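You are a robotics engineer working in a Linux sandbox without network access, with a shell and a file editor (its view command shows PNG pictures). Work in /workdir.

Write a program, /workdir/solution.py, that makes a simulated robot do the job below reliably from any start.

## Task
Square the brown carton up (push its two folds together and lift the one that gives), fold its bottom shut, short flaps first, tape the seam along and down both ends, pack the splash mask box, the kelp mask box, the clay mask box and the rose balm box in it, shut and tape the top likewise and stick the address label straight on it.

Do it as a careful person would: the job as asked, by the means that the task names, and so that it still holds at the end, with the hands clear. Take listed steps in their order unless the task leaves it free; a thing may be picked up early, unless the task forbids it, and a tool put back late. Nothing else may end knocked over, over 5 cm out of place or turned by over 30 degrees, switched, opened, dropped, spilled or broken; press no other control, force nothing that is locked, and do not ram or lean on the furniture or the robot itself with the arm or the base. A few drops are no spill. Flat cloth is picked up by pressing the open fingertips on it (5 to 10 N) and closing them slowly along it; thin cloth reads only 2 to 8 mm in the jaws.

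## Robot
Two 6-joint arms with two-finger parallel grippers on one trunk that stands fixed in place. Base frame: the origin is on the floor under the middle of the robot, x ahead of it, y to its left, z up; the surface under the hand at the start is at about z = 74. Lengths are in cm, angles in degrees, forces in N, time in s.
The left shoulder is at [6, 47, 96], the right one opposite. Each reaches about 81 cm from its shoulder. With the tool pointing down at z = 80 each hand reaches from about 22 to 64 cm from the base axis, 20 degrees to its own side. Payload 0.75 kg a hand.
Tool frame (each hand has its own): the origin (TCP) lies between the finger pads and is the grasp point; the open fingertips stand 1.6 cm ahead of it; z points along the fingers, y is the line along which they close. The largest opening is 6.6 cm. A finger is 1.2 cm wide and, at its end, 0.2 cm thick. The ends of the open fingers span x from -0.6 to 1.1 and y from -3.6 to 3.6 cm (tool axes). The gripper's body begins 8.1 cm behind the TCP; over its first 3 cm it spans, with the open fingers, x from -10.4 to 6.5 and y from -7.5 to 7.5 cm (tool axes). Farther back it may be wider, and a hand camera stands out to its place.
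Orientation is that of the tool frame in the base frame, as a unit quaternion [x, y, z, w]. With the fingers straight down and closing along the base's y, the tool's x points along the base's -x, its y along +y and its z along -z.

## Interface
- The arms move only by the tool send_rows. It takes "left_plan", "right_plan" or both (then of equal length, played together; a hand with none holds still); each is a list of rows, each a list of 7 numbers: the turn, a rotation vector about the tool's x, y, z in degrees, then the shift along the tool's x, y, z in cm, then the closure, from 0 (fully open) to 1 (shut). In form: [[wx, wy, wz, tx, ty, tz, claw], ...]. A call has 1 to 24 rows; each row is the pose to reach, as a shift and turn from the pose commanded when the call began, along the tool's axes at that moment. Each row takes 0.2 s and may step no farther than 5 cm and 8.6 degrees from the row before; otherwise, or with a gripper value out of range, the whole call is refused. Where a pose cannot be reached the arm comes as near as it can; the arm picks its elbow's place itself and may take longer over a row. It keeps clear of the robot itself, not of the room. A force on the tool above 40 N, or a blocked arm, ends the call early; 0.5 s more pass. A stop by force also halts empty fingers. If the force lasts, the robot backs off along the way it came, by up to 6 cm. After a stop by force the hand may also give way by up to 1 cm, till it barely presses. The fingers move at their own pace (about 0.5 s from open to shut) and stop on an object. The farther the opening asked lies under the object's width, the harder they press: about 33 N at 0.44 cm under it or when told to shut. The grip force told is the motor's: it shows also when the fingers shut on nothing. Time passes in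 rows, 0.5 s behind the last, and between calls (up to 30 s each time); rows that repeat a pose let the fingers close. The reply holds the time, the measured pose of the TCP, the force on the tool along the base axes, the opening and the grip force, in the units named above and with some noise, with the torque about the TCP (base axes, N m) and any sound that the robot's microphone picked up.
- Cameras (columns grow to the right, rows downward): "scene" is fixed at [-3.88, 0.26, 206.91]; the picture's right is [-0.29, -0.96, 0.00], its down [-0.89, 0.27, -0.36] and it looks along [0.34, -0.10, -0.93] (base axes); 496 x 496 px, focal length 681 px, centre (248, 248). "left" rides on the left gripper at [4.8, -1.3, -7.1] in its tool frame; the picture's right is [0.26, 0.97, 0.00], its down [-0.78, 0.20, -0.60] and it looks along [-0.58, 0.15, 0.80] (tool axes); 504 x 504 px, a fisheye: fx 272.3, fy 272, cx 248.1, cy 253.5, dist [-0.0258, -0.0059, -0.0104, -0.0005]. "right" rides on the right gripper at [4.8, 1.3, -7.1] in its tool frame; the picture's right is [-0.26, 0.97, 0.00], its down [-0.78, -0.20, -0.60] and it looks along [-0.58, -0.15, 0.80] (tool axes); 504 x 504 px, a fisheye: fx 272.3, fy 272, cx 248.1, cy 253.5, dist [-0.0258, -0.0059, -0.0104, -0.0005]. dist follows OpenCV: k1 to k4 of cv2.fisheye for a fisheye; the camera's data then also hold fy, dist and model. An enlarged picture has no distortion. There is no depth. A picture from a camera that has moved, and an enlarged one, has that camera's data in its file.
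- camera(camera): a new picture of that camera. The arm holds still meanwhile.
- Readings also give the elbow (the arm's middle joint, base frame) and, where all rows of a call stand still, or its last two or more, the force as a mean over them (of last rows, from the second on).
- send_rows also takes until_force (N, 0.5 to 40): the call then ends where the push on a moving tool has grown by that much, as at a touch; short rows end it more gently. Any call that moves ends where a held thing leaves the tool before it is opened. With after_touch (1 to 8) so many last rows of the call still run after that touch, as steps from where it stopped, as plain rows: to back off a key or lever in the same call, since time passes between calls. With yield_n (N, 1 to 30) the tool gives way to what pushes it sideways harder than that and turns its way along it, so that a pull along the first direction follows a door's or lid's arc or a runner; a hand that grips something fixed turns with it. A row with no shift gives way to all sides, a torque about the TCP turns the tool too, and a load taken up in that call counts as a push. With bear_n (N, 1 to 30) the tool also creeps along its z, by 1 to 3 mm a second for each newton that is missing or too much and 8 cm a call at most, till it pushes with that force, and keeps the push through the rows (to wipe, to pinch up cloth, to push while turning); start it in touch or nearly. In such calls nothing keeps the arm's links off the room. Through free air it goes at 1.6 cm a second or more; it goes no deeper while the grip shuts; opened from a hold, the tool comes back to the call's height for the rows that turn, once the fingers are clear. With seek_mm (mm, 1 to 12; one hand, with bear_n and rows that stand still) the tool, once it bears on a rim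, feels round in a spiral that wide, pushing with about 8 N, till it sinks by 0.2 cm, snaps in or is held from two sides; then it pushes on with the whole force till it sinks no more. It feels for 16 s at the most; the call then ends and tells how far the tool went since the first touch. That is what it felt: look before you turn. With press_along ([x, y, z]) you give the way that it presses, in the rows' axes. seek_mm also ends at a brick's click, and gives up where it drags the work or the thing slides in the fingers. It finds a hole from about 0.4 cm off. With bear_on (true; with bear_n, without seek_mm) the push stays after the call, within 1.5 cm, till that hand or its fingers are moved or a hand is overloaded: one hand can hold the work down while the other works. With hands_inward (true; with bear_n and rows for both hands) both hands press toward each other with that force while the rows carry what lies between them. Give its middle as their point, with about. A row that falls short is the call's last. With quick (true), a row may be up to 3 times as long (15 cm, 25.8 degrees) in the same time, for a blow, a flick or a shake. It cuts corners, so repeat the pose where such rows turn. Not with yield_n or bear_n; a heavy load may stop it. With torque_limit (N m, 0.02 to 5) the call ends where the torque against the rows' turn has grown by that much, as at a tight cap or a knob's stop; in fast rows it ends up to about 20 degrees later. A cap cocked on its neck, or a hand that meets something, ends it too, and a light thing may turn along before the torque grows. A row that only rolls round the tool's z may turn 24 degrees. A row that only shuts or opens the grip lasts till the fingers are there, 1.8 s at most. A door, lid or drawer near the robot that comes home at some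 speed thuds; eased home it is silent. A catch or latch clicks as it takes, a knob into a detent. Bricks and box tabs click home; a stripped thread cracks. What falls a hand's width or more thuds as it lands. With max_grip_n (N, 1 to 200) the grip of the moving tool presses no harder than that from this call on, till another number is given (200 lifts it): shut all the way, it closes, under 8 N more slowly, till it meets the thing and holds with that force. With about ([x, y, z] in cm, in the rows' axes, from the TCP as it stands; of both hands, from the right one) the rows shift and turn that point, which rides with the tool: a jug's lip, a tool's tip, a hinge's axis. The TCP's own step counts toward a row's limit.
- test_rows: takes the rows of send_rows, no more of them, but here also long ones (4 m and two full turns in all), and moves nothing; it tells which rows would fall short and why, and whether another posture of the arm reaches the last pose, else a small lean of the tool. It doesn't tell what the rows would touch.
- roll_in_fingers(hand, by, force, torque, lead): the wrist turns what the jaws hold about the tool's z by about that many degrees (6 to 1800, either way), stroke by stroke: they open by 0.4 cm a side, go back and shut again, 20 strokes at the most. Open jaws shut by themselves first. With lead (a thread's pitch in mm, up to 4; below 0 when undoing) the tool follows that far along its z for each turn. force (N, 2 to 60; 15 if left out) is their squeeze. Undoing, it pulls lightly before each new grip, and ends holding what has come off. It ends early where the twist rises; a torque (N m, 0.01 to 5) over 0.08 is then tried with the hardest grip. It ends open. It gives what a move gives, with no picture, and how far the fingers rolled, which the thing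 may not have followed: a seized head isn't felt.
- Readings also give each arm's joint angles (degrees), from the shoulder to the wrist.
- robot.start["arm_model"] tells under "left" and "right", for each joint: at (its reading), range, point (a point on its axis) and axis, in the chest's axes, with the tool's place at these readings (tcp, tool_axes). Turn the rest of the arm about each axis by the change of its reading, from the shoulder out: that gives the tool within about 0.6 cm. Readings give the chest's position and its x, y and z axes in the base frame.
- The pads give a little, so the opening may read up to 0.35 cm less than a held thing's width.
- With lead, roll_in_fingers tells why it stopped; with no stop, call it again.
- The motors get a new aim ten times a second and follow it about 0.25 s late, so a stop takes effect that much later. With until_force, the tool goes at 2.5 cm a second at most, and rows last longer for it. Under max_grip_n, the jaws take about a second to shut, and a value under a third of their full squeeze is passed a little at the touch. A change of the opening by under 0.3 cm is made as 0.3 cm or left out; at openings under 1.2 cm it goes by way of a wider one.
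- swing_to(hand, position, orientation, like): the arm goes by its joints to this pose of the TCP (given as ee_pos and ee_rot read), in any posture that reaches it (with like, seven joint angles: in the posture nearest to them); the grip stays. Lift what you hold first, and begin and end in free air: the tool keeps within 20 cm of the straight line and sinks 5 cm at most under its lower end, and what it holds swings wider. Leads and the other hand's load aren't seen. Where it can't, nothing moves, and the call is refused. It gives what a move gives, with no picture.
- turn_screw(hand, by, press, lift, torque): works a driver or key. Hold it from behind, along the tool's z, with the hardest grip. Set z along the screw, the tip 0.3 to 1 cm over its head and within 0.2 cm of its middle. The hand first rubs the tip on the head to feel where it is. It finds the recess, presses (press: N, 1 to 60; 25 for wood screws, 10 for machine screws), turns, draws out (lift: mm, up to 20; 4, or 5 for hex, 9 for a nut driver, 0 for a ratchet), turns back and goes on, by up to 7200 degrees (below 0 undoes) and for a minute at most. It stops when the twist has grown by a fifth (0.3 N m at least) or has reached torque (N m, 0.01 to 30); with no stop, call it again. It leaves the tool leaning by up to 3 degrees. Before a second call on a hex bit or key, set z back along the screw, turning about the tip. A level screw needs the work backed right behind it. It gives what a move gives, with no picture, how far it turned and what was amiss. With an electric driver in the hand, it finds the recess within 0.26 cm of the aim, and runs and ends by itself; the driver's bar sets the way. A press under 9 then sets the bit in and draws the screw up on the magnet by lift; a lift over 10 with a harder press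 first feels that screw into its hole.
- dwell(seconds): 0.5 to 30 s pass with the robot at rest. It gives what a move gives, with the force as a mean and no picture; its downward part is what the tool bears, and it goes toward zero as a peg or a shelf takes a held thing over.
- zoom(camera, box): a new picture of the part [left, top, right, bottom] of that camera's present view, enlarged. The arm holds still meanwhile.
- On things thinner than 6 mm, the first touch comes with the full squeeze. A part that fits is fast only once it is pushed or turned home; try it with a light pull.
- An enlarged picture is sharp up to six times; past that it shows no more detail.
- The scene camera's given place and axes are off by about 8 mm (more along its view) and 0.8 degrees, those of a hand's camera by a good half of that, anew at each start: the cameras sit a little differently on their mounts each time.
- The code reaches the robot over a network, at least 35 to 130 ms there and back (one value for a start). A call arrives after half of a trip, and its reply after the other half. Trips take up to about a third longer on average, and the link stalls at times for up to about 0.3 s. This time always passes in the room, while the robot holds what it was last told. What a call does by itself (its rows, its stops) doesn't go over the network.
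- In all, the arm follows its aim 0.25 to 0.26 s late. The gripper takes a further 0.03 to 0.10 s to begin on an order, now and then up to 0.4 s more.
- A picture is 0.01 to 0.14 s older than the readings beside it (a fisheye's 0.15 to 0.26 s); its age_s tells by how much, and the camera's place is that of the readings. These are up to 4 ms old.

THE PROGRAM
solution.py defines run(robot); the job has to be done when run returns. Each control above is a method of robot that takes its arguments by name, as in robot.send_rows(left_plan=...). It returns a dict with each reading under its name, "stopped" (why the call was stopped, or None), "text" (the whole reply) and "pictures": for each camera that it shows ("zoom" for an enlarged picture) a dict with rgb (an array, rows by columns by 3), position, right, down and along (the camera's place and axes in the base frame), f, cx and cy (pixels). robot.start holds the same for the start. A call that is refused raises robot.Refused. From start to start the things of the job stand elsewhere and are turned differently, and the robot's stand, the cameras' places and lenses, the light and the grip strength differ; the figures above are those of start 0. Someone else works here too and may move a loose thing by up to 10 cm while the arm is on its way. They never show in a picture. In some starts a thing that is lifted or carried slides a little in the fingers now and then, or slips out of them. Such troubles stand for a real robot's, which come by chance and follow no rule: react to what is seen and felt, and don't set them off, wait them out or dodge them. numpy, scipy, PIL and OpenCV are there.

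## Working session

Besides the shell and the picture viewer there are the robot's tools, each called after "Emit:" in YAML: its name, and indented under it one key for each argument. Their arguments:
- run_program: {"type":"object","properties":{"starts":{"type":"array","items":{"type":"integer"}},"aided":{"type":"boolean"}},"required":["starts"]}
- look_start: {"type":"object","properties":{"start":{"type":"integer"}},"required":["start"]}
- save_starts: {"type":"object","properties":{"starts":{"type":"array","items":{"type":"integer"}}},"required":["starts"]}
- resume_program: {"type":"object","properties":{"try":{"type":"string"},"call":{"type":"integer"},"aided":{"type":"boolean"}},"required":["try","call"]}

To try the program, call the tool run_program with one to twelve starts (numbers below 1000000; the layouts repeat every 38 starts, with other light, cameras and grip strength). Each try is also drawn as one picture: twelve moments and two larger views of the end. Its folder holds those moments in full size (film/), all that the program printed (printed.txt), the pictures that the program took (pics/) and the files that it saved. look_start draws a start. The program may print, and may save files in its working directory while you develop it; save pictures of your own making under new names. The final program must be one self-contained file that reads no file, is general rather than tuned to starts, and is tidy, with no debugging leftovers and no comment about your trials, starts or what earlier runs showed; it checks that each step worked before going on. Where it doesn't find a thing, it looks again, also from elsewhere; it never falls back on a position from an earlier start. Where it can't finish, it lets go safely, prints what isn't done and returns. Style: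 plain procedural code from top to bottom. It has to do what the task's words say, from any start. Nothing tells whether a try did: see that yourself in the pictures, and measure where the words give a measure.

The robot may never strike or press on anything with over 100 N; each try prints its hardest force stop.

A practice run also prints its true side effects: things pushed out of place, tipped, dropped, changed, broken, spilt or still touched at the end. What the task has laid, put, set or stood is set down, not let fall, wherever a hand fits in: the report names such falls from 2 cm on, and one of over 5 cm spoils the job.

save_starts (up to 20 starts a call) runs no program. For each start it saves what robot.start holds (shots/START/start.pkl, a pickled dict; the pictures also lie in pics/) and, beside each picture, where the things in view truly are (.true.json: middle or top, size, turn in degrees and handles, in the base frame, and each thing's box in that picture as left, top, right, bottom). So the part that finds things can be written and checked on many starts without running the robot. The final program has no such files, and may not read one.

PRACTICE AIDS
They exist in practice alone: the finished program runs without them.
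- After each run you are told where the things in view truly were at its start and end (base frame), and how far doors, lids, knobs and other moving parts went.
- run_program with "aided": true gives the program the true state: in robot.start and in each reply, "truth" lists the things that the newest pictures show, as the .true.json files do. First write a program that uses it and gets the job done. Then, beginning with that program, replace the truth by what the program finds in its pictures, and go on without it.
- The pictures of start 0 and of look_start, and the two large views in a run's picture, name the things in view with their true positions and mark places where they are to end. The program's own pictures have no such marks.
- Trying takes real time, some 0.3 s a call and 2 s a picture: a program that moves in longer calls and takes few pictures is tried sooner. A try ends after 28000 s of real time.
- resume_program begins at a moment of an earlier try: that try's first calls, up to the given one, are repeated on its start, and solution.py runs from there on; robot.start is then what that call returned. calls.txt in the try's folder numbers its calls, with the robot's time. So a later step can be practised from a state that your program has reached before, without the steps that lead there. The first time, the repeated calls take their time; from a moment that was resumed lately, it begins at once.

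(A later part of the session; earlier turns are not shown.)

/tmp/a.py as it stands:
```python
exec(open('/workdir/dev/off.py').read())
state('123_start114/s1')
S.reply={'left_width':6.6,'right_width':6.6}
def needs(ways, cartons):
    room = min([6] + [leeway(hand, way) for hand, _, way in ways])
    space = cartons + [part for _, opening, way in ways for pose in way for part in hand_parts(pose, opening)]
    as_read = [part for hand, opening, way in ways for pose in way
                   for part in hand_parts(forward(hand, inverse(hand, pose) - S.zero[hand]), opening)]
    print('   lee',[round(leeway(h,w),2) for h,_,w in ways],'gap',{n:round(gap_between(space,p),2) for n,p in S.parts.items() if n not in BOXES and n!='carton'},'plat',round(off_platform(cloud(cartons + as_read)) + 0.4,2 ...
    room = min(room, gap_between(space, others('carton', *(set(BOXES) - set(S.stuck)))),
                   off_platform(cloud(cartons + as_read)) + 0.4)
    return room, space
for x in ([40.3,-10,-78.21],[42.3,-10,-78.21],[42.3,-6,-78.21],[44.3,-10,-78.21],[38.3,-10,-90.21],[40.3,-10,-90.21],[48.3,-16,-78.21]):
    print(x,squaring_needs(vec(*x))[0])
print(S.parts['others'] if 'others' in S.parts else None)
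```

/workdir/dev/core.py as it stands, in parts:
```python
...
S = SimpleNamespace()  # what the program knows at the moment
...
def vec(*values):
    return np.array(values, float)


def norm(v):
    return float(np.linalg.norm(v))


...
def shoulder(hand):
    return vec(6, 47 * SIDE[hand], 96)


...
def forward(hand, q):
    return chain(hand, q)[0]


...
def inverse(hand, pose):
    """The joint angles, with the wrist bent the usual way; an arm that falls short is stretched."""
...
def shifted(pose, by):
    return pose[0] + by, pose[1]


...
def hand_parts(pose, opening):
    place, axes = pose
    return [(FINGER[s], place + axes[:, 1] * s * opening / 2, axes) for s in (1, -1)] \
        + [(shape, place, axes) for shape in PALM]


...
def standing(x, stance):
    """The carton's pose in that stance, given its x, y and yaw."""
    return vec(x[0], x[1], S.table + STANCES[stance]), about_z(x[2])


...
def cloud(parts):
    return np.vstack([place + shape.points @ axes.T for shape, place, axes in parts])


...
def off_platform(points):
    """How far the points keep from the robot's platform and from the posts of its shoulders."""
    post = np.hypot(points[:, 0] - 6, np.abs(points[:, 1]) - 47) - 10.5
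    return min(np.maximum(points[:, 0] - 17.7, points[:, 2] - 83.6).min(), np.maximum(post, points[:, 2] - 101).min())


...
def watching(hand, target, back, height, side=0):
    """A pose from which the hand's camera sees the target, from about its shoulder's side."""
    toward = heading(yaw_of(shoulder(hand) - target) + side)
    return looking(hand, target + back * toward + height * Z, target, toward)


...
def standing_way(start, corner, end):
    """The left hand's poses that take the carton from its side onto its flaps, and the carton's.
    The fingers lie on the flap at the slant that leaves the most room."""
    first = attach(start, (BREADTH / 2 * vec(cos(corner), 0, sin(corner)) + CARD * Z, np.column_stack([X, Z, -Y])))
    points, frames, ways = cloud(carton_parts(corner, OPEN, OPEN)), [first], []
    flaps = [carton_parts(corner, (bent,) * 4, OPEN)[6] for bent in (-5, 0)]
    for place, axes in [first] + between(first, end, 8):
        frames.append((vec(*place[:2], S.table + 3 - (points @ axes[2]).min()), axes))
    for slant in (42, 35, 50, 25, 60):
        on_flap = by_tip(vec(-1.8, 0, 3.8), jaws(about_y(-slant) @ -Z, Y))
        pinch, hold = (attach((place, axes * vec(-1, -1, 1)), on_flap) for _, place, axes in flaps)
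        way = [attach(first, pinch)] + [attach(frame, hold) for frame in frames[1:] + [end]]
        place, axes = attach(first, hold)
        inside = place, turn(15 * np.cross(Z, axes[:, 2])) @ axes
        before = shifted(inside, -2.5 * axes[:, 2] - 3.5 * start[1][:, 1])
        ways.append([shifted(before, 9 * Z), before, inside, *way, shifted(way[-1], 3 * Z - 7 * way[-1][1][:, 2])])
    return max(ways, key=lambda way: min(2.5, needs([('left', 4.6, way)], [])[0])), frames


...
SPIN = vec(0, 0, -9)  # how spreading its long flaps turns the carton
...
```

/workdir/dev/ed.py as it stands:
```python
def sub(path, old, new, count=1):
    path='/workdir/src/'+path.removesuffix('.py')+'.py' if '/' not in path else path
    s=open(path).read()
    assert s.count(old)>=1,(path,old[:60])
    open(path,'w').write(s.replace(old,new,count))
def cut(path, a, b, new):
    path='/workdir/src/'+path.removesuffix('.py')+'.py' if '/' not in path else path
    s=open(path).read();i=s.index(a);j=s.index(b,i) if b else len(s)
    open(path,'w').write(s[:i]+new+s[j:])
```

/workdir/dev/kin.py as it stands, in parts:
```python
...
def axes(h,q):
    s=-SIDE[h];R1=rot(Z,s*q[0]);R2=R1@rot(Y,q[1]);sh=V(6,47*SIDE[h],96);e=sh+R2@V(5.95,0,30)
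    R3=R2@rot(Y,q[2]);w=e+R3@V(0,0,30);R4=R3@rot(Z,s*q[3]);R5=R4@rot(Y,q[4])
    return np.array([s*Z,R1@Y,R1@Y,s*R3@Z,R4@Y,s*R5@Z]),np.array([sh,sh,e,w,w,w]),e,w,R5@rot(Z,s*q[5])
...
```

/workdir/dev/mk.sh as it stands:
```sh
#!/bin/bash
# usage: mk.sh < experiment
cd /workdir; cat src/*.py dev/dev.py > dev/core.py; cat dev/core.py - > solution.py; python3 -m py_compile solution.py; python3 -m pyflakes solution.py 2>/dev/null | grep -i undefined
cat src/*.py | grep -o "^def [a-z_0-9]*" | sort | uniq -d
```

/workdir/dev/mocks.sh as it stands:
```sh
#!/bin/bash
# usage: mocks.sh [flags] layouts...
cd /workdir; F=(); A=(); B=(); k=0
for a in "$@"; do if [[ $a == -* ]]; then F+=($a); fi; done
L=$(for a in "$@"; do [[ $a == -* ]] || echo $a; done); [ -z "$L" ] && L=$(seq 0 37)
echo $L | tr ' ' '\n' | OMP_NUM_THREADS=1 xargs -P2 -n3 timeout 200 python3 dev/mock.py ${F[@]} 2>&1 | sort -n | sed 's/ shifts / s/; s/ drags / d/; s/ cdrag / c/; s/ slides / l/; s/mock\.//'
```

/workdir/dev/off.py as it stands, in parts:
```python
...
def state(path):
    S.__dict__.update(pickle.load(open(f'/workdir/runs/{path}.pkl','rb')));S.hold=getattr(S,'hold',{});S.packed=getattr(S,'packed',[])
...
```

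```bash
cd /workdir; cat > /tmp/b.py <<'E'
exec(open('/workdir/dev/off.py').read())
state('123_start114/s1')
S.reply={'left_width':6.6,'right_width':6.6}
for x in ([42.3,-10,-78.21],[40.3,-10,-90.21]):
    frame=standing(vec(*x),'on its side')
    way,frames=standing_way(frame,90,standing(S.taping-SPIN,'on its flaps'))
    for pose in way:
        r=forward('left',inverse('left',pose)-S.zero['left'])
        a,b=cloud(hand_parts(pose,4.6)),cloud(hand_parts(r,4.6))
        print(pose[0],pose[1][:,2],'%.2f %.2f'%(off_platform(a),off_platform(b)),a[a[:,0]<17.7][:,2].min(initial=200).round(1))
print(S.zero, S.table)
E
python3 /tmp/b.py; grep -n "def hand_parts" -A22 src/*.py
```

```text
[25.49 -9.48 98.74] [ 0.89 -0.38 -0.26] 9.87 9.03 93.5
[25.49 -9.48 89.74] [ 0.89 -0.38 -0.26] 0.87 -0.02 84.5
[31.21 -9.75 89.74] [ 0.89 -0.38 -0.26] 1.53 0.75 90.1
[31.23 -9.74 90.2 ] [ 0.92 -0.39 -0.07] 1.44 0.84 87.8
[31.21 -9.75 92.74] [ 0.92 -0.39 -0.  ] 2.02 1.46 89.2
[32.24 -9.69 97.48] [ 0.94 -0.32 -0.1 ] 6.81 6.54 95.2
[ 33.48  -9.32 101.42] [ 0.94 -0.25 -0.22] 11.43 11.08 100.8
[ 34.86  -8.65 104.37] [ 0.92 -0.2  -0.34] 15.56 15.08 106.4
[ 36.29  -7.73 106.18] [ 0.87 -0.17 -0.46] 18.70 18.20 110.7
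[ 37.7   -6.59 106.76] [ 0.81 -0.16 -0.57] 19.82 19.47 115.1
[ 38.99  -5.29 106.1 ] [ 0.72 -0.17 -0.67] 19.71 19.23 200.0
[ 40.1   -3.91 104.21] [ 0.63 -0.2  -0.76] 19.32 18.65 200.0
[ 40.95  -2.52 101.19] [ 0.52 -0.24 -0.82] 18.57 17.71 200.0
[40.95 -2.52 98.19] [ 0.52 -0.24 -0.82] 16.52 15.83 200.0
[ 37.31  -0.82 106.93] [ 0.52 -0.24 -0.82] 21.11 20.56 200.0
[24.25 -5.58 98.74] [ 0.72 -0.65 -0.26] 9.87 8.97 93.5
[24.25 -5.58 89.74] [ 0.72 -0.65 -0.26] 0.87 -0.08 84.5
[29.6  -7.28 89.74] [ 0.72 -0.65 -0.26] 1.53 0.57 89.3
[29.62 -7.28 90.19] [ 0.74 -0.67 -0.06] 0.81 0.39 87.8
[29.6  -7.28 92.74] [ 0.74 -0.67 -0.  ] 1.64 1.02 89.2
[30.73 -7.54 97.44] [ 0.81 -0.59 -0.06] 6.49 6.16 94.6
[ 32.1   -7.51 101.38] [ 0.85 -0.51 -0.15] 10.73 10.27 99.7
[ 33.64  -7.19 104.34] [ 0.87 -0.44 -0.25] 14.65 14.07 104.4
[ 35.26  -6.6  106.16] [ 0.86 -0.37 -0.35] 17.84 17.14 108.3
[ 36.87  -5.78 106.74] [ 0.83 -0.32 -0.46] 19.78 19.10 112.4
[ 38.38  -4.77 106.06] [ 0.77 -0.29 -0.56] 19.63 19.12 115.2
[ 39.72  -3.64 104.14] [ 0.7  -0.28 -0.66] 18.96 18.27 200.0
[ 40.79  -2.45 101.09] [ 0.61 -0.28 -0.74] 17.99 17.12 200.0
[40.79 -2.45 98.09] [ 0.61 -0.28 -0.74] 15.35 14.60 200.0
[ 36.55  -0.47 106.3 ] [ 0.61 -0.28 -0.74] 20.49 19.97 200.0
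{'left': array([-0.74, -0.61, -0.13,  1.52,  1.04,  5.41]), 'right': array([ 0.19, -0.33, -0.36, -0.34,  0.89,  3.02])} 74.28744829914034
src/b_vision.py:55:def hand_parts(pose, opening):
src/b_vision.py-56-    place, axes = pose
src/b_vision.py-57-    return [(FINGER[s], place + axes[:, 1] * s * opening / 2, axes) for s in (1, -1)] \
src/b_vision.py-58-        + [(shape, place, axes) for shape in PALM]
src/b_vision.py-59-
src/b_vision.py-60-
src/b_vision.py-61-def links(hand, q):
src/b_vision.py-62-    _, joint_axes, points = chain(hand, q)
src/b_vision.py-63-    return [(LINK, a, jaws(b - a, joint_axes[1])) for a, b in (points[1:3], points[2:4])]
src/b_vision.py-64-
src/b_vision.py-65-
src/b_vision.py-66-def arm_parts(camera, reply):
src/b_vision.py-67-    """The arms as that camera sees them."""
src/b_vision.py-68-    parts = []
src/b_vision.py-69-    for hand in HANDS:
src/b_vision.py-70-        q = read_joints(hand, reply) + S.zero[hand]
src/b_vision.py-71-        parts += hand_parts(forward(hand, q), reply[hand + '_width'])[:-1 if hand == camera else None]
src/b_vision.py-72-        parts += links(hand, q)
src/b_vision.py-73-    return parts
src/b_vision.py-74-
src/b_vision.py-75-
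src/b_vision.py-76-# ---------------------------------------------------------------- cameras
src/b_vision.py-77-
```

```bash
cd /workdir; cat > /tmp/e.py <<'E'
exec(open('dev/ed.py').read())
sub('f_carton', "before = shifted(inside, -2.5 * axes[:, 2] - 3.5 * start[1][:, 1])", "before = shifted(inside, 0.7 * Z - 2.5 * axes[:, 2] - 3.5 * start[1][:, 1])")
E
python3 /tmp/e.py; python3 /tmp/a.py 2>&1 | grep -v lee | cut -c1-100 | head -7; dev/mk.sh </dev/null; time dev/mocks.sh
```

```text
[40.3, -10, -78.21] 0.9702917631246248
[42.3, -10, -78.21] 0.8758959805013551
[42.3, -6, -78.21] 1.0221457406890613
[44.3, -10, -78.21] 0.16938787796170818
[38.3, -10, -90.21] 0.9601592033122813
[40.3, -10, -90.21] -0.42748871751641904
[48.3, -16, -78.21] 0.34476185449257457
                                                                       ~~~~^^^
                                                                       ~~~~^^^
                                                                       ~~~~^^^
                                                                       ~~~~^^^
                                                                       ~~~~^^^
                                                                       ~~~~^^^
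                                                                       ~~~~^^^
                                                                       ~~~~^^^
                                                                       ~~~~^^^
                                                                       ~~~~^^^
                                                                       ~~~~^^^
                                                                       ~~~~^^^
                                                                       ~~~~^^^
         ~~~~^^
         ~~~~^^
         ~~~~^^
         ~~~~^^
         ~~~~^^
         ~~~~^^
         ~~~~^^
         ~~~~^^
         ~~~~^^
         ~~~~^^
         ~~~~^^
         ~~~~^^
         ~~~~^^
    for s in [int(a) for a in sys.argv[1:] if a[0]!='-'] or range(38): mock(s)
    for s in [int(a) for a in sys.argv[1:] if a[0]!='-'] or range(38): mock(s)
    for s in [int(a) for a in sys.argv[1:] if a[0]!='-'] or range(38): mock(s)
    for s in [int(a) for a in sys.argv[1:] if a[0]!='-'] or range(38): mock(s)
    for s in [int(a) for a in sys.argv[1:] if a[0]!='-'] or range(38): mock(s)
    for s in [int(a) for a in sys.argv[1:] if a[0]!='-'] or range(38): mock(s)
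    for s in [int(a) for a in sys.argv[1:] if a[0]!='-'] or range(38): mock(s)
    for s in [int(a) for a in sys.argv[1:] if a[0]!='-'] or range(38): mock(s)
    for s in [int(a) for a in sys.argv[1:] if a[0]!='-'] or range(38): mock(s)
    for s in [int(a) for a in sys.argv[1:] if a[0]!='-'] or range(38): mock(s)
    for s in [int(a) for a in sys.argv[1:] if a[0]!='-'] or range(38): mock(s)
    for s in [int(a) for a in sys.argv[1:] if a[0]!='-'] or range(38): mock(s)
    for s in [int(a) for a in sys.argv[1:] if a[0]!='-'] or range(38): mock(s)
    try: step()
    try: step()
    try: step()
    try: step()
    try: step()
    try: step()
    try: step()
    try: step()
    try: step()
    try: step()
    try: step()
    try: step()
    try: step()
  File "/workdir/dev/py", line 91, in mock
  File "/workdir/dev/py", line 91, in mock
  File "/workdir/dev/py", line 91, in mock
  File "/workdir/dev/py", line 91, in mock
  File "/workdir/dev/py", line 91, in mock
  File "/workdir/dev/py", line 91, in mock
  File "/workdir/dev/py", line 91, in mock
  File "/workdir/dev/py", line 91, in mock
  File "/workdir/dev/py", line 91, in mock
  File "/workdir/dev/py", line 91, in mock
  File "/workdir/dev/py", line 91, in mock
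  File "/workdir/dev/py", line 91, in mock
  File "/workdir/dev/py", line 91, in mock
  File "/workdir/dev/py", line 97, in <module>
  File "/workdir/dev/py", line 97, in <module>
  File "/workdir/dev/py", line 97, in <module>
  File "/workdir/dev/py", line 97, in <module>
  File "/workdir/dev/py", line 97, in <module>
  File "/workdir/dev/py", line 97, in <module>
  File "/workdir/dev/py", line 97, in <module>
  File "/workdir/dev/py", line 97, in <module>
  File "/workdir/dev/py", line 97, in <module>
  File "/workdir/dev/py", line 97, in <module>
  File "/workdir/dev/py", line 97, in <module>
  File "/workdir/dev/py", line 97, in <module>
  File "/workdir/dev/py", line 97, in <module>
  File "<string>", line 1812, in take_gun
  File "<string>", line 1812, in take_gun
  File "<string>", line 1812, in take_gun
  File "<string>", line 1812, in take_gun
  File "<string>", line 1812, in take_gun
  File "<string>", line 1812, in take_gun
  File "<string>", line 1812, in take_gun
  File "<string>", line 1812, in take_gun
  File "<string>", line 1812, in take_gun
  File "<string>", line 1812, in take_gun
  File "<string>", line 1812, in take_gun
  File "<string>", line 1812, in take_gun
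  File "<string>", line 1812, in take_gun
  File "<string>", line 1880, in fetch_gun
  File "<string>", line 1880, in fetch_gun
  File "<string>", line 1880, in fetch_gun
  File "<string>", line 1880, in fetch_gun
  File "<string>", line 1880, in fetch_gun
  File "<string>", line 1880, in fetch_gun
  File "<string>", line 1880, in fetch_gun
  File "<string>", line 1880, in fetch_gun
  File "<string>", line 1880, in fetch_gun
  File "<string>", line 1880, in fetch_gun
  File "<string>", line 1880, in fetch_gun
  File "<string>", line 1880, in fetch_gun
  File "<string>", line 1880, in fetch_gun
  File "<string>", line 2015, in tape_seam
  File "<string>", line 2015, in tape_seam
  File "<string>", line 2015, in tape_seam
  File "<string>", line 2015, in tape_seam
  File "<string>", line 2015, in tape_seam
  File "<string>", line 2015, in tape_seam
  File "<string>", line 2015, in tape_seam
  File "<string>", line 2015, in tape_seam
  File "<string>", line 2015, in tape_seam
  File "<string>", line 2015, in tape_seam
  File "<string>", line 2015, in tape_seam
  File "<string>", line 2015, in tape_seam
  File "<string>", line 2015, in tape_seam
KeyError: 'right_finger_force'
KeyError: 'right_finger_force'
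KeyError: 'right_finger_force'
KeyError: 'right_finger_force'
KeyError: 'right_finger_force'
KeyError: 'right_finger_force'
KeyError: 'right_finger_force'
KeyError: 'right_finger_force'
KeyError: 'right_finger_force'
KeyError: 'right_finger_force'
KeyError: 'right_finger_force'
KeyError: 'right_finger_force'
KeyError: 'right_finger_force'
Traceback (most recent call last):
Traceback (most recent call last):
Traceback (most recent call last):
Traceback (most recent call last):
Traceback (most recent call last):
Traceback (most recent call last):
Traceback (most recent call last):
Traceback (most recent call last):
Traceback (most recent call last):
Traceback (most recent call last):
Traceback (most recent call last):
Traceback (most recent call last):
Traceback (most recent call last):
6 FAIL square the carton up: the right hand has no free way [from  | to plat -1.4 lw 5.2 C[ 38.  -20.  -94.2]] @see_carton.watch.travel s4 d0 c1 l0 cpu 10 
30 FAIL square the carton up: the right hand has no free way [from  | to plat -0.9 lw 5.5 C[ 38. -18. -91.]] @see_carton.watch.travel s4 d0 c1 l0 cpu 9 
real	1m13.095s
user	2m23.317s
sys	0m1.001s
```

```bash
cd /workdir; grep -n "finger_force" src/*.py dev/mock.py | cut -c1-200; grep -n "watching(" src/*.py | cut -c1-180; cat src/i_tape.py
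```

```text
src/i_tape.py:63:    status('right', S.reply['right_finger_force']) #dev
src/d_things.py:191:def watching(hand, target, back, height, side=0):
src/d_things.py:203:        poses = [watching(hand, middle, back, 42, side) for back in range(12, 40, 3)]
src/f_carton.py:13:        travel(hand, watching(hand, middle, 30, 26))


# ---------------------------------------------------------------- the tape gun

HANDLE, HANDLE_END, HANDLE_SIZE, GUN_WEIGHT = vec(-8.6, -2.7, -0.7), vec(-16, -2.7, 0), 2.2, 4
LOOSE = 14  # a grip in which the gun turns by its own weight
WALL_WAY, TOP_WAY = END + ROLLER_RADIUS - 0.2, TOP + ROLLER_RADIUS - 0.2  # where the roller's axle goes


def gun_grip(x, around=()):
    """The right hand's working grip on the gun that lies flat at x, as slanted as the wrist allows, or None."""
    for slant, skew in product(range(30, -1, -3), (0, 3, -3, 6, -6)) if len(x) == 3 else ():
        pose = attach(on_table('gun', x), (HANDLE, about_z(skew) @ about_y(-slant) @ tool(-Z, X)))
        if leeway('right', [shifted(pose, 16 * Z), pose]) > 0.5 and gap_between(hand_parts(pose, 6.6), around) > 0:
            return pose
    return None


def at_home():
    off = S.spot['gun'][:3] - S.home
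    return not perched('gun') and norm(off[:2]) < 3 and abs(wrap(off[2])) < 15


def held_gun(change=np.zeros(6)):
    """The gun's pose in the right hand, turned about the handle and shifted by that change."""
    place, axes = attach(pose_of('right'), invert(S.hold['right']))
    turned = axes @ turn(change[:3])
    return place + axes @ (HANDLE + change[3:]) - turned @ HANDLE, turned


def hold_gun(frame):
    S.hold['right'], S.carrying['right'] = attach(invert(frame), pose_of('right')), 'gun'
    place, axes = invert(S.hold['right'])
    S.load['right'], S.point['right'] = placed(GUN, place, axes), place + axes @ ROLLER


def take_gun():
    """Lifts the gun by its handle; its head then droops. False if it had moved or was missed."""
    park('left')
    grip('right', 0)
    if not approach('gun', 'right', shifted(gun_grip(S.spot['gun'], others('gun')), 3 * Z)):
        return False
    pose = gun_grip(S.spot['gun'], others('gun'))
    if not pose:
        return False
    travel('right', shifted(pose, 6 * Z))
    settle('right')
    go({'right': pose}, step=1.5)
    grip('right', 1, LOOSE)
    status('right', 'gripped') #dev
    if not holds('right', HANDLE_SIZE):
        grip('right', 0)
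        shift('right', 10 * Z)
        return False
    hold_gun(on_table('gun', S.spot['gun']))
    S.home, S.borrowed = S.home if S.borrowed or at_home() else S.spot['gun'], True
    del S.parts['gun']
    droop = 44 - np.degrees(np.arccos(-S.hold['right'][1][2, 2]))
    move({'right': shifted(pose, 21 * sin(droop) * Z)}, step=1.5, pushes={'right': GUN_WEIGHT / 2 * Z})
    status('right', 'drooped %d' % droop) #dev
    grip('right', 1)
    move({'right': shifted(pose, 16 * Z)}, step=2, pushes={'right': GUN_WEIGHT * Z})
    status('right', S.reply['right_finger_force']) #dev
    hold_gun(held_gun(vec(0, droop, 0, 0, 0, 0)))
    return True


def end_grip(x, slant, side, by=0 * Z):
    """The right hand, either way round, on the handle's end of the gun that lies at x on either face."""
    place, axes = on_table('gun', x)
    level = axes * vec(1, *[np.sign(axes[2, 2])] * 2)
    return leaning('right', place + axes @ HANDLE_END + by, level @ about_y(-slant) @ tool(-Z, side * X), 2, 35)


def hanging_way(x):
    """Which way round to take the handle's end of the gun that lies at x, and how to lift it, or None."""
    end, face = attach(on_table('gun', x), (HANDLE_END, np.eye(3)))[0], np.sign(on_table('gun', x)[1][2, 2])
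    inward = (shoulder('right') - end) * vec(1, 1, 0)
    for dip, side, slant, reach in product((1.6, 0.6), (-face, face), (15, 0, 30, -15, -30), (52, 44)):
        top = 33 * Z + max(0, norm(inward) - reach) * unit(inward)
        way = [end_grip(x, slant, side, share * top - dip * Z) for share in (0, 0.3, 1)]
        if workable('right', way[0], others('gun'), 4.6) and leeway('right', way) > 0.5:
            return side, way
    return None


def homing_way(side):
    """The way of the gun that hangs by its handle's end: its nose is swung forward and set down, and
    the handle is lowered till it lies at home."""
    arc = [(8, 32), (8, 32), (8, 26), (2, 22), (-2, 18), (-2, 8), (0, -1.6)]
    ways = [[end_grip(S.home, slant - 25 * (k == 0), side, ahead * heading(S.home[2]) + up * Z)
             for k, (ahead, up) in enumerate(arc)] for slant in (30, 20, 10, 0)]
    return max(ways, key=lambda way: min(0.8, leeway('right', way)))


def right_gun(side, way):
    """Brings a gun that lies askew home: it hangs loosely by its handle's end, is turned round if it
    had fallen on its other face, and is laid down nose first."""
    flipped = on_table('gun', S.spot['gun'])[1][2, 2] < 0
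    log('right_gun', S.spot['gun'], side, flipped) #dev
    park('left')
    grip('right', 0.3)
    pose = approach('gun', 'right', way[0])
    if not pose:
        return
    go({'right': pose}, step=1.5)
    grip('right', 1, LOOSE)
    status('right', 'gripped') #dev
    if HANDLE_SIZE - 0.5 < width('right') < 3.9:  # leaning jaws meet the handle's corners
        S.hold['right'], S.carrying['right'], S.borrowed = (0 * Z, np.eye(3)), 'gun', True
        S.load['right'] = rigid(drum(0, 0, 7, (0, 28)))
        del S.parts['gun']
        move({'right': way[1:]}, step=2, pushes={'right': GUN_WEIGHT * Z})
        status('right', 'hangs'); S.robot.camera(camera='scene'); S.robot.camera(camera='right') #dev
        travel('right', homing_way(side)[0])
        way = homing_way(-side if flipped else side)
        swing({'right': [inverse('right', way[0])]})
        status('right', 'home'); S.robot.camera(camera='right') #dev
        grip('right', 1)
        move({'right': way[1:]}, step=1.5, hold=1, pushes={'right': 0 * Z})
        status('right', 'laid') #dev
        S.spot['gun'] = S.home
    let_go('right', 0.3)
    shift('right', 10 * Z, step=2.5)
    seek('gun')


def fetch_gun():
    for _ in range(7):
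        if gun_grip(S.spot['gun'], others('gun')):
            if take_gun():
                return
        elif hanging_way(S.spot['gun']):
            right_gun(*hanging_way(S.spot['gun']))
        elif not drag('gun', hanging_way, GUN_WEIGHT):
            break
    raise Failed('the tape gun cannot be taken up')


def see_gun():
    """Measures how the gun sits in the hand."""
    views = glance(held_gun()[0], 22, *HANDS)
    x, support = max((fit(lambda x: placed(GUN, *held_gun(x)), (0, droop, 0, 0, 0, 0), (3, 4, 3, 0.4, 0.1, 0.3),
                          views, others()) for droop in range(-15, 16, 5)), key=lambda result: result[1])
    log('  gun fit', x, '%.2f' % support) #dev
    if support < 0.3:
        raise Failed('the tape gun does not sit in the hand as it should')
    hold_gun(held_gun(x))


def return_gun():
    """Lays the gun back where it was, head first."""
    park('left')
    pose = gun_grip(S.home)
    travel('right', shifted(pose, 14 * Z))
    go({'right': shifted(pose, 8 * Z)})
    move({'right': pose}, step=1.2, hold=1, pushes={'right': 0 * Z})
    let_go('right')
    note('gun', S.home)
    shift('right', 10 * Z, step=2.5)
    confirm('gun', glance(on_table('gun', S.home)[0], 22, 'right'))
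    S.borrowed = not at_home()


def gun_frame(frame, spot, lean):
    """The gun's pose with its roller at a spot of the carton; it leans forward by `lean`."""
    axes = frame[1] @ about_y(-lean) @ np.column_stack([-Z, X, -Y])
    return frame[0] + frame[1] @ spot - axes @ ROLLER, axes


def holding_pose(frame, height=0.0):
    """The left hand's open fingertips on both long flaps."""
    return by_tip(frame[0] + frame[1] @ vec(-6.5, 0, TOP + 0.5 + height), frame[1] @ tool(0.6 * X - Z, -X))


def steadying_pose(frame, height=0.0):
    """The left hand's shut fingertips on the far long flap, beside the tape."""
    return by_tip(frame[0] + frame[1] @ vec(-3, 5.6, TOP + 0.5 + height), frame[1] @ tool(vec(0.4, -1.05, -1), Y))


def hold_flaps(frame):
    go({'left': holding_pose(frame, 5.5)})
    work({'left': [holding_pose(frame, height) for height in (4.5, 3.5, 2.5, 1.5, 0.7, 0)]}, 16)
    move({'left': holding_pose(frame)}, hold=2, pushes={'left': -16 * Z})
    status('left', 'holding'); tell() #dev
    if lag('left')[2] < -0.9:
        raise Failed('the long flaps do not shut')


def roll(frame, *steps):
    """Takes the roller through points of the seam's plane, each with the gun's lean, a push along the
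    carton and one down. Returns how often the tape was heard to run off the roll."""
    before = S.heard.count('rip')
    for x, z, lean, along, down in steps:
        S.side = np.clip(S.side + 2 * lag('right') @ frame[1][:, 1], -3, 3)
        if not move({'right': attach(gun_frame(frame, vec(x, 0, z), lean), S.hold['right'])}, step=0.8, angle=4,
                    pushes={'right': frame[1] @ vec(along, S.side, GUN_WEIGHT - down)}) or norm(lag('right')) > 3.5:
            raise Failed('the tape gun caught on something')
    h = S.heard; where('%.1f %.1f %d r%d' % (x, z, lean, h.count('rip') - before)); S.heard = h #dev
    return S.heard.count('rip') - before


def roll_on_wall(frame, end, steps, push):
    """Presses the roller on the far (1) or near (-1) wall and rolls it through these heights, each with a lean.
    Returns where along the carton it went (the gun gives in the grip) and how often tape ran off."""
    x = end * WALL_WAY
    roll(frame, (x + 0.7 * end, *steps[0], 0, 0), *[(x, *steps[0], -end * push, 0)] * 2)
    x -= end * np.clip(end * lag('right') @ frame[1][:, 0], 0, 1.2)
    return x, roll(frame, *((x, *step, -end * push, 0) for step in steps))


def start_tape(frame):
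    """Rolls the tape's end onto the far wall, harder if no tape runs off. Returns the roller's place and push."""
    roll(frame, (WALL_WAY + 4, 0.7, -5, 0, 0))
    settle('right')
    for push in (4, 5.5, 7):
        x, rips = roll_on_wall(frame, 1, [(z, -5) for z in (0.7, 2.2, 4.3)], push)
        if rips:
            return x, -push
        roll(frame, (WALL_WAY + 1, 4.3, -5, 0, 0))
        see_gun()
    raise Failed('the tape does not stick to the end of the carton')


def lay_tape(frame):
    """One strip up the far end, along the seam and down the near end, where it is cut."""
    S.side, S.heard, way = 0, '', frame
    x, push = start_tape(frame)
    roll(way, (x, 5.5, -5, push, 0), (x, 6.8, -5, -3, 0), (12.4, 8.8, -5, 0, 0), (10, 8.8, -5, 0, 0))
    for _ in range(2):  # the top's height is felt with the roller
        roll(way, (9, TOP_WAY, -5, -1, 7))
        way = shifted(way, -np.clip(lag('right')[2], -0.6, 0.6) * Z)
    first = roll(way, *((x, TOP_WAY, -5, -2, 7) for x in (7.5, 5, 2, -2)))
    ease('left')
    shift('left', 5 * Z - 3 * frame[1][:, 0])
    grip('left', 1)
    move({'left': [steadying_pose(frame, 8), steadying_pose(frame, 1.5)]})
    move({'left': steadying_pose(frame)}, step=0.5, hold=2, pushes={'left': -14 * Z})
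    second = roll(way, (-4.5, TOP_WAY, 0, -1, 7), (-7, TOP_WAY, 10, -1, 6), (-9, TOP_WAY, 25, -1, 5),
                  (-10.5, TOP_WAY, 40, -1, 4.5), (-11.3, TOP_WAY, 44, -2, 2))
    roll(way, (-13, 7, 54, -1, 0))
    # down the near wall the gun lies as flat as the robot's platform lets it, so that the push doesn't prise the jaws open
    steps = [(z, np.interp(frame[0][2] + z - S.table, (7.1, 11.8), (68, 80))) for z in (4.1, 2.8, 1.4)]
    for x in (-13.5, -14.2, -14.9, -15.6):
        roll(way, (x, *steps[0], -1, 1))
        if lag('right')[2] > -0.6:
            break
    x, _ = roll_on_wall(way, -1, steps, 4)
    whole = min(first, second) >= 2 and 'snap' not in S.heard
    roll(way, *((x, 1.4, lean, 2.5, 0) for lean in (64, 50, 36, 24)),
         (-WALL_WAY - 3, 1.4, 24, 0, 0), (-WALL_WAY - 7, 3, 24, 0, 0), (-WALL_WAY - 7, 12, 24, 0, 0))
    ease('left')
    shift('left', 8 * Z)
    log('heard', first, second, S.heard) #dev
    if not whole:
        raise Failed('the tape broke on its way')


STRIP = block((-10, 10), (-2.4, 2.4), (TOP - 0.02, TOP))


def tape_seam():
    """Holds the long flaps shut, tapes them, puts the gun back and looks at the strip."""
    if S.stance not in S.taped:
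        slide_carton(S.taping)
        fetch_gun()
        frame = carton_frame()
        travel('right', attach(gun_frame(frame, vec(END + 8, 0, TOP + 4), -10), S.hold['right']))
        grip('left', 0)
        travel('left', holding_pose(frame, 8))
        hold_flaps(frame)
        note_carton(S.spot['carton'], S.stance, S.corner, SHUT)
        see_gun()
        lay_tape(frame)
        S.taped.add(S.stance)
        return_gun()
    for _ in range(2):
        if S.borrowed:
            fetch_gun()
            return_gun()
    note_carton(S.spot['carton'], S.stance, S.corner, SHUT)
    views = see_carton()
    x, support = max((fit(lambda x: [(STRIP, *attach(carton_frame(), (x[0] * Y, about_z(x[1]))))], (side, 0), (0.5, 2), views)
                      for side in (0, 1, -1)), key=lambda result: result[1])
    log('strip', x, '%.2f' % support) #dev
    if support < 0.3 or abs(x[0]) > 1.6:
        S.taped.remove(S.stance)
        raise Failed('the tape does not lie along the seam')
```

```bash
cd /workdir; cat > /tmp/e.py <<'E'
exec(open('dev/ed.py').read())
sub('i_tape', "S.reply['right_finger_force']", "S.reply.get('right_finger_force')")
sub('f_carton', "watching(hand, middle, 30, 26))", "watching(hand, middle, min(30, norm((shoulder(hand) - middle)[:2]) - 17), 26))")
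E
python3 /tmp/e.py; dev/mk.sh </dev/null; time dev/mocks.sh 2>&1 | cut -c1-220
```

```text
0 OK s2 d0 c1 l3 cpu 12 
1 OK s3 d0 c1 l3 cpu 12 
2 OK s3 d0 c0 l3 cpu 14 
3 OK s3 d0 c0 l3 cpu 16 
4 OK s3 d1 c1 l4 cpu 14 
5 OK s5 d0 c1 l3 cpu 26 
6 OK s4 d0 c1 l4 cpu 17 
7 OK s1 d1 c0 l3 cpu 14 
8 OK s4 d0 c1 l3 cpu 15 
9 OK s4 d0 c1 l4 cpu 16 
10 OK s4 d1 c1 l4 cpu 17 
11 OK s3 d0 c0 l3 cpu 13 
12 OK s4 d0 c1 l3 cpu 14 
13 OK s2 d0 c1 l3 cpu 12 
14 OK s2 d1 c1 l3 cpu 13 
15 OK s3 d0 c1 l3 cpu 16 
16 OK s4 d0 c0 l4 cpu 17 
17 OK s2 d0 c1 l3 cpu 14 
18 OK s4 d0 c0 l4 cpu 16 
19 OK s2 d1 c2 l3 cpu 23 
20 OK s4 d0 c1 l3 cpu 18 
21 OK s8 d0 c1 l4 cpu 26 
22 OK s4 d0 c1 l4 cpu 17 
23 OK s3 d0 c1 l3 cpu 13 
24 OK s1 d0 c1 l3 cpu 11 
25 OK s4 d1 c1 l3 cpu 17 
26 OK s4 d1 c0 l3 cpu 14 
27 OK s3 d1 c0 l3 cpu 13 
28 OK s4 d0 c0 l3 cpu 18 
29 OK s4 d0 c2 l4 cpu 24 
30 OK s4 d0 c1 l3 cpu 16 
31 OK s3 d0 c1 l3 cpu 16 
32 OK s2 d0 c0 l3 cpu 14 
33 OK s1 d0 c1 l3 cpu 11 
34 OK s4 d0 c1 l3 cpu 29 
35 OK s4 d0 c1 l4 cpu 18 
36 OK s4 d0 c1 l4 cpu 16 
37 OK s4 d0 c1 l4 cpu 14 reach l slide_carton.hug 0.2
real	5m33.303s
user	10m39.267s
sys	0m2.471s
```

```bash
cd /workdir; cat dev/dev.py
```

```text
# ======== dev only
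import pickle,time,os
np.set_printoptions(precision=2,suppress=True,linewidth=170)
def save(name='state'):
    dwell(.5);pickle.dump({k:v for k,v in S.__dict__.items() if k not in ('robot','reply')},open(name+'.pkl','wb'));print('SAVED',name,S.reply['t'])
def load(robot,path):
    S.__dict__.update(pickle.load(open('/workdir/runs/'+path+'.pkl','rb')));S.robot=robot;S.reply=robot.start
    S.borrowed=getattr(S,"borrowed",False);S.barred=getattr(S,'barred',set());S.taped=getattr(S,'taped',set());S.nudge=getattr(S,'nudge',0);S.peeled=getattr(S,'peeled',False)
    S.point=getattr(S,'point',{h:TIP for h in HANDS})
    if 'left_ee_pos' not in S.reply: dwell(.5)
def slim(v):
    return SimpleNamespace(**{k:x for k,x in v.__dict__.items() if k not in ('tone','depth')})
def truth(cams=('scene',)):
    t={}
    for c in cams: t.update({k['name']:k for k in S.robot.camera(camera=c).get('truth') or []})
    return t
def log(*a):
    with open('log.txt','a') as f: print(*a,file=f)
def tell(tag='',cams=('scene',)):
    t=truth(cams);o=[]
    for n,v in t.items():
        w=n.split()
        if n=='brown carton': o.insert(0,f"C{v['centre']}y{v['yaw']:.0f}t{v['tilt']}")
        elif n.startswith('brown carton') and 'now' in v and abs(v['now'])>1.5: o.append(''.join(k[0] for k in [w[2].replace('back','k')]+w[3:])+f"={v['now']:.0f}")
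    log(tag,S.reply['t'],' '.join(o[:1]+sorted(o[1:])))
def status(h,tag=''):
    log(f"{tag} t{S.reply['t']} {h[0]} tip{tip_of(h)} lag{lag(h)} r{rotvec(pose_of(h)[1]@S.aim[h][1].T).round(1)} push{S.push[h].round(1)} F{vec(*S.reply[h+'_contact_force'])} w{width(h)} q{joints(h).round(0)}",(S.reply['stopped'] or '')[:30])
_take=take
def take(r):
    _take(r)
    odd={k:v for k,v in r.items() if k not in ('text','pictures','truth','t') and v is not None and not any(w in k for w in ('ee_','force','torque','width','joint','elbow','chest','still press','stops so far','stopped in'))}
    if odd and odd!={'heard':'rip'}: log('  !',r['t'],str(odd)[:170])
_fit=fit
def fit(*a,**k):
    r=_fit(*a,**k);S.last_fit=r;return r
_confirm=confirm
def confirm(name,views):
    x=S.spot[name];ok=_confirm(name,views);log('confirm',S.reply['t'],name[:6],ok,S.spot[name],'d',S.spot[name][:3]-x[:3],'%.2f'%S.last_fit[1]);return ok
_see=see_carton
def see_carton(*a,**k):
    v=_see(*a,**k);log('see',S.reply['t'],S.spot['carton'],'corner %.1f'%S.corner,np.round(S.upper),'%.2f'%S.last_fit[1]);tell('   true');return v
def true_gun(t):
    from scipy.optimize import least_squares
    d=vec(*t['handles'][0])-vec(*t['centre'])
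    def res(w):
        M=turn(w);A=M[:,0];y=heading(t['yaw'])
        return np.r_[(M@vec(-9.34,-1.7,0)-d)/.05,(np.degrees(np.arccos(np.clip(M[2,2],-1,1)))-t['tilt'])/.3,(A[0]*y[1]-A[1]*y[0])/(.005*np.hypot(*A[:2])+.002)]
    M=turn(least_squares(res,rotvec(held_gun()[1])).x)
    return vec(*t['centre'])+M@vec(3.15,.77,0),M
def where(tag='',cams=('scene','right','left')):
    t={}
    for c in cams:
        t.update(truth((c,)))
        if 'red tape gun' in t and 'brown carton inside top' in t: break
    if 'brown carton inside top' in t: k=t['brown carton inside top'];S.true_frame=vec(*k['centre'][:2],74+STANCES[S.stance]),about_z(carton_frame()[1][0,0]*0+S.spot['carton'][2]+wrap(k['yaw']-S.spot['carton'][2],180))
    if 'red tape gun' not in t: return log(tag,'no truth')
    c,M=true_gun(t['red tape gun']);F=getattr(S,'true_frame',carton_frame());r=F[1].T@(c+M@ROLLER-F[0]);G=F[1].T@M;f=carton_frame()
    log(tag,r.round(1),'L%.0f'%np.degrees(np.arctan2(G[0,0],-G[2,0])),'ax',np.degrees(G[::2,2]).round(),'mine',(f[1].T@(attach(held_gun(),(ROLLER,np.eye(3)))[0]-f[0])).round(1),'F',(f[1].T@vec(*S.reply['right_contact_force'])).round(),'w',width('right'),S.heard[-8:]);S.heard=''
```

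Emit:
run_program:
  starts: [135,137,138,139,140,141,143,144,145,146,117,114]
  aided: true

```text
start 135: the program ran to its end; ended at 1543 s after 970 calls; force stops 0; side effects: none; picture: runs/130_start135/film.png
truly, at the start (base frame, cm): splash mask box middle [51.5, -0.8, 76.3], turned 157.0 degrees; brown carton inside top [46.2, -18.3, 81.8], turned -90.0 degrees; kelp mask box middle [53.0, 17.3, 75.8], turned 62.0 degrees; clay mask box middle [40.4, 19.2, 76.3], turned 176.0 degrees; rose balm box middle [37.8, 8.5, 75.6], turned 62.0 degrees; address label middle [62.7, 12.8, 81.5], turned -90.0 degrees; brown carton left bottom flap middle [42.2, -14.7, 74.8], turned to 0.0 degrees (shut 90.0, open 0.0); brown carton front bottom flap middle [41.8, -18.3, 74.2], turned to 0.0 degrees (shut 90.0, open 0.0); brown carton left wall middle [51.2, -14.7, 74.8], turned to 2.0 degrees (shut 90.0, open 0.0); brown carton back bottom flap middle [41.8, -33.2, 75.1], turned to 0.0 degrees (shut 90.0, open 0.0); brown carton back wall middle [51.2, -33.2, 75.1], turned to 178.0 degrees (shut 90.0, open 0.0); brown carton left top flap middle [60.2, -14.7, 74.8], turned to 0.0 degrees (shut 90.0, open 0.0); brown carton front top flap middle [60.6, -18.3, 74.2], turned to 0.0 degrees (shut 90.0, open 0.0); brown carton back top flap middle [60.6, -33.2, 75.1], turned to 0.0 degrees (shut 90.0, open 0.0); small pink bowl middle [43.2, 36.7, 75.8], turned -90.0 degrees
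truly, at the end (base frame, cm): brown carton middle [39.0, -17.7, 87.1], turned -33.0 degrees; splash mask box middle [33.8, -50.9, 76.3], turned -91.0 degrees; brown carton inside top [43.1, -11.2, 92.1], turned -33.0 degrees; kelp mask box middle [51.7, 19.7, 75.8], turned -90.0 degrees; clay mask box middle [59.9, 23.2, 76.3], turned 90.0 degrees; rose balm box middle [34.2, 21.9, 75.6], turned 91.0 degrees; address label middle [62.7, 12.8, 81.5], turned -90.0 degrees; kelp oil vial middle [39.7, 44.2, 76.8], turned -90.0 degrees; pink massage stone middle [53.2, 41.8, 78.5], turned -90.0 degrees; white clay brush middle [59.5, 41.7, 81.0], turned -90.0 degrees; small pink bowl middle [43.2, 36.7, 75.8], turned -90.0 degrees; red tape gun middle [55.0, -67.1, 78.6], turned 2.0 degrees; bamboo tray middle [52.7, 60.2, 75.5], turned -90.0 degrees; jade face roller middle [65.1, 41.8, 80.8], turned -90.0 degrees; drying stand middle [58.7, 41.7, 75.5], turned -90.0 degrees
truly, parts that move: brown carton left bottom flap turns from 90 (shut) to 0 (open) degrees: 0 at the start, 0 to 144.6 on the way, 90 at the end; brown carton front bottom flap turns from 90 (shut) to 0 (open) degrees: 0 at the start, -34 to 90.4 on the way, 90.2 at the end; brown carton left wall turns from 90 (shut) to 0 (open) degrees: 2 at the start, 2 to 135 on the way, 88.8 at the end; brown carton back bottom flap turns from 90 (shut) to 0 (open) degrees: 0 at the start, -43.9 to 90.4 on the way, 90.3 at the end; brown carton back wall turns from 90 (shut) to 0 (open) degrees: 178 at the start, 45 to 178 on the way, 91.2 at the end; brown carton left top flap turns from 90 (shut) to 0 (open) degrees: 0 at the start, 0 to 0 on the way, 0 at the end; brown carton front top flap turns from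 90 (shut) to 0 (open) degrees: 0 at the start, -0.3 to 5.2 on the way, 0.6 at the end; brown carton back top flap turns from 90 (shut) to 0 (open) degrees: 0 at the start, -1 to 3.6 on the way, 0.8 at the end
SAVED s0 201.3
SAVED s1 206.3
SAVED s2 521.0
SAVED s3 754.6
Trouble: the tape broke on its way.
Trouble: the tape broke on its way.
Trouble: the gun slipped out of the fingers.
Trouble: the gun is not to be seen.
Trouble: the gun is not to be seen.
Not done: tape the bottom, turn the carton over, pack the boxes, fold the top shut, tape the top, stick the label on.

start 137: the program ran to its end; ended at 2183 s after 1431 calls; force stops 45, the hardest at 49 N; side effects: none; picture: runs/130_start137/film.png
truly, at the start (base frame, cm): brown carton middle [44.6, -10.0, 74.2], turned -74.0 degrees; splash mask box middle [38.5, 11.1, 76.3], turned 171.0 degrees; brown carton inside top [39.9, -11.4, 81.8], turned -74.0 degrees; kelp mask box middle [58.2, 8.7, 75.8], turned -11.0 degrees; clay mask box middle [47.6, 22.2, 76.3], turned -22.0 degrees; rose balm box middle [35.9, 26.1, 75.6], turned 24.0 degrees; address label middle [63.8, 22.4, 81.5], turned -101.0 degrees; brown carton left bottom flap middle [35.0, -9.2, 74.8], turned to 0.0 degrees (shut 90.0, open 0.0); brown carton front bottom flap middle [35.6, -12.6, 74.2], turned to 0.0 degrees (shut 90.0, open 0.0); brown carton left wall middle [43.7, -6.6, 74.8], turned to 2.0 degrees (shut 90.0, open 0.0); brown carton back bottom flap middle [39.9, -27.0, 75.1], turned to 0.0 degrees (shut 90.0, open 0.0); brown carton back wall middle [48.9, -24.4, 75.1], turned to 178.0 degrees (shut 90.0, open 0.0); brown carton left top flap middle [52.3, -4.1, 74.8], turned to 0.0 degrees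 (shut 90.0, open 0.0); brown carton front top flap middle [53.7, -7.4, 74.2], turned to 0.0 degrees (shut 90.0, open 0.0); small pink bowl middle [38.2, 46.7, 75.8], turned -90.0 degrees; brown carton back top flap middle [57.9, -21.8, 75.1], turned to 0.0 degrees (shut 90.0, open 0.0)
truly, at the end (base frame, cm): brown carton middle [40.9, 2.8, 79.7], turned 125.0 degrees; splash mask box middle [51.4, 9.9, 77.1], turned -54.0 degrees; kelp mask box middle [44.7, 5.7, 77.5], turned -55.0 degrees; clay mask box middle [50.6, 9.5, 81.7], turned -54.0 degrees; rose balm box middle [44.9, 5.4, 81.8], turned 37.0 degrees; address label middle [63.8, 22.4, 81.5], turned -101.0 degrees; pink massage stone middle [48.2, 51.8, 78.5], turned -90.0 degrees; white clay brush middle [54.5, 51.7, 81.0], turned -90.0 degrees; small pink bowl middle [38.2, 46.7, 75.8], turned -90.0 degrees; jade face roller middle [60.1, 51.8, 80.8], turned -90.0 degrees; drying stand middle [53.7, 51.7, 75.5], turned -90.0 degrees; red tape gun middle [51.4, -46.8, 76.9], turned 22.0 degrees; bamboo tray middle [47.7, 70.2, 75.5], turned -90.0 degrees
truly, parts that move: brown carton left bottom flap turns from 90 (shut) to 0 (open) degrees: 0 at the start, -1.4 to 150.3 on the way, 89.7 at the end; brown carton front bottom flap turns from 90 (shut) to 0 (open) degrees: 0 at the start, -39.4 to 90.4 on the way, 90 at the end; brown carton left wall turns from 90 (shut) to 0 (open) degrees: 2 at the start, 2 to 135 on the way, 89.6 at the end; brown carton back bottom flap turns from 90 (shut) to 0 (open) degrees: 0 at the start, -46.9 to 90.5 on the way, 90 at the end; brown carton back wall turns from 90 (shut) to 0 (open) degrees: 178 at the start, 45 to 178 on the way, 90.4 at the end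; brown carton left top flap turns from 90 (shut) to 0 (open) degrees: 0 at the start, 0 to 135.3 on the way, 81.8 at the end; brown carton front top flap turns from 90 (shut) to 0 (open) degrees: 0 at the start, -71.7 to 24.9 on the way, 4.4 at the end; brown carton back top flap turns from 90 (shut) to 0 (open) degrees: 0 at the start, -72.9 to 19.5 on the way, 4.5 at the end
SAVED s0 201.7
SAVED s1 206.9
SAVED s2 442.3
SAVED s3 683.9
SAVED s4 867.1
SAVED s5 989.6
SAVED s6 1321.9
Trouble: the flaps do not stay bent.
Trouble: the flaps do not stay bent.
Trouble: the flaps do not stay bent.
Trouble: the flaps do not stay bent.
Not done: fold the top shut, tape the top, stick the label on.

start 138: the program ran to its end; ended at 1993 s after 1309 calls; force stops 0; side effects: none; picture: runs/130_start138/film.png
truly, at the start (base frame, cm): brown carton middle [46.2, -3.3, 74.2], turned -90.0 degrees; splash mask box middle [47.6, 17.2, 76.3], turned 78.0 degrees; brown carton inside top [41.2, -3.3, 81.8], turned -90.0 degrees; kelp mask box middle [65.0, 14.0, 75.8], turned 129.0 degrees; clay mask box middle [46.6, 33.3, 76.3], turned -170.0 degrees; rose balm box middle [32.3, 23.3, 75.6], turned 86.0 degrees; address label middle [57.7, 27.8, 81.5], turned -90.0 degrees; brown carton back bottom flap middle [36.8, -18.2, 75.1], turned to 0.0 degrees (shut 90.0, open 0.0); brown carton front bottom flap middle [36.8, -3.3, 74.2], turned to 0.0 degrees (shut 90.0, open 0.0); brown carton left bottom flap middle [37.2, 0.3, 74.8], turned to 0.0 degrees (shut 90.0, open 0.0); brown carton back wall middle [46.2, -18.2, 75.1], turned to 178.0 degrees (shut 90.0, open 0.0); brown carton left wall middle [46.2, 0.3, 74.8], turned to 2.0 degrees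 (shut 90.0, open 0.0); label feeder middle [60.3, 27.7, 77.7], turned -90.0 degrees; small pink bowl middle [38.2, 51.7, 75.8], turned -90.0 degrees; brown carton back top flap middle [55.6, -18.2, 75.1], turned to 0.0 degrees (shut 90.0, open 0.0); brown carton front top flap middle [55.6, -3.3, 74.2], turned to 0.0 degrees (shut 90.0, open 0.0)
truly, at the end (base frame, cm): brown carton middle [35.1, -15.8, 79.7], turned 147.0 degrees; address label middle [41.1, -6.5, 85.5], turned -123.0 degrees; kelp oil vial middle [34.7, 59.2, 76.8], turned -90.0 degrees; small pink bowl middle [38.2, 51.7, 75.8], turned -90.0 degrees; red tape gun middle [48.8, -43.9, 76.9], turned 3.0 degrees; drying stand middle [53.7, 56.7, 75.5], turned -90.0 degrees
truly, parts that move: brown carton back bottom flap turns from 90 (shut) to 0 (open) degrees: 0 at the start, -46.6 to 90.7 on the way, 90 at the end; brown carton front bottom flap turns from 90 (shut) to 0 (open) degrees: 0 at the start, -37.9 to 90.7 on the way, 90 at the end; brown carton left bottom flap turns from 90 (shut) to 0 (open) degrees: 0 at the start, 0 to 150 on the way, 89.7 at the end; brown carton back wall turns from 90 (shut) to 0 (open) degrees: 178 at the start, 45 to 178 on the way, 90.2 at the end; brown carton left wall turns from 90 (shut) to 0 (open) degrees: 2 at the start, 2 to 135 on the way, 89.8 at the end; brown carton back top flap turns from 90 (shut) to 0 (open) degrees: 0 at the start, -74.2 to 90.5 on the way, 90.3 at the end; brown carton front top flap turns from 90 (shut) to 0 (open) degrees: 0 at the start, -72.7 to 90.5 on the way, 90.2 at the end; brown carton left top flap turns from 90 (shut) to 0 (open) degrees: 0 at the start, 0 to 135.3 on the way, 90 at the end
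SAVED s0 198.3
SAVED s1 203.3
SAVED s2 386.6
SAVED s3 618.2
Trouble: the gun slipped out of the fingers.
SAVED s4 888.0
SAVED s5 1005.6
SAVED s6 1357.0
SAVED s7 1657.4
SAVED s8 1895.0
SAVED s9 1985.8
The carton is packed, taped and labelled.

start 139: the program ran to its end; ended at 2202 s after 1460 calls; force stops 0; side effects: none; picture: runs/130_start139/film.png
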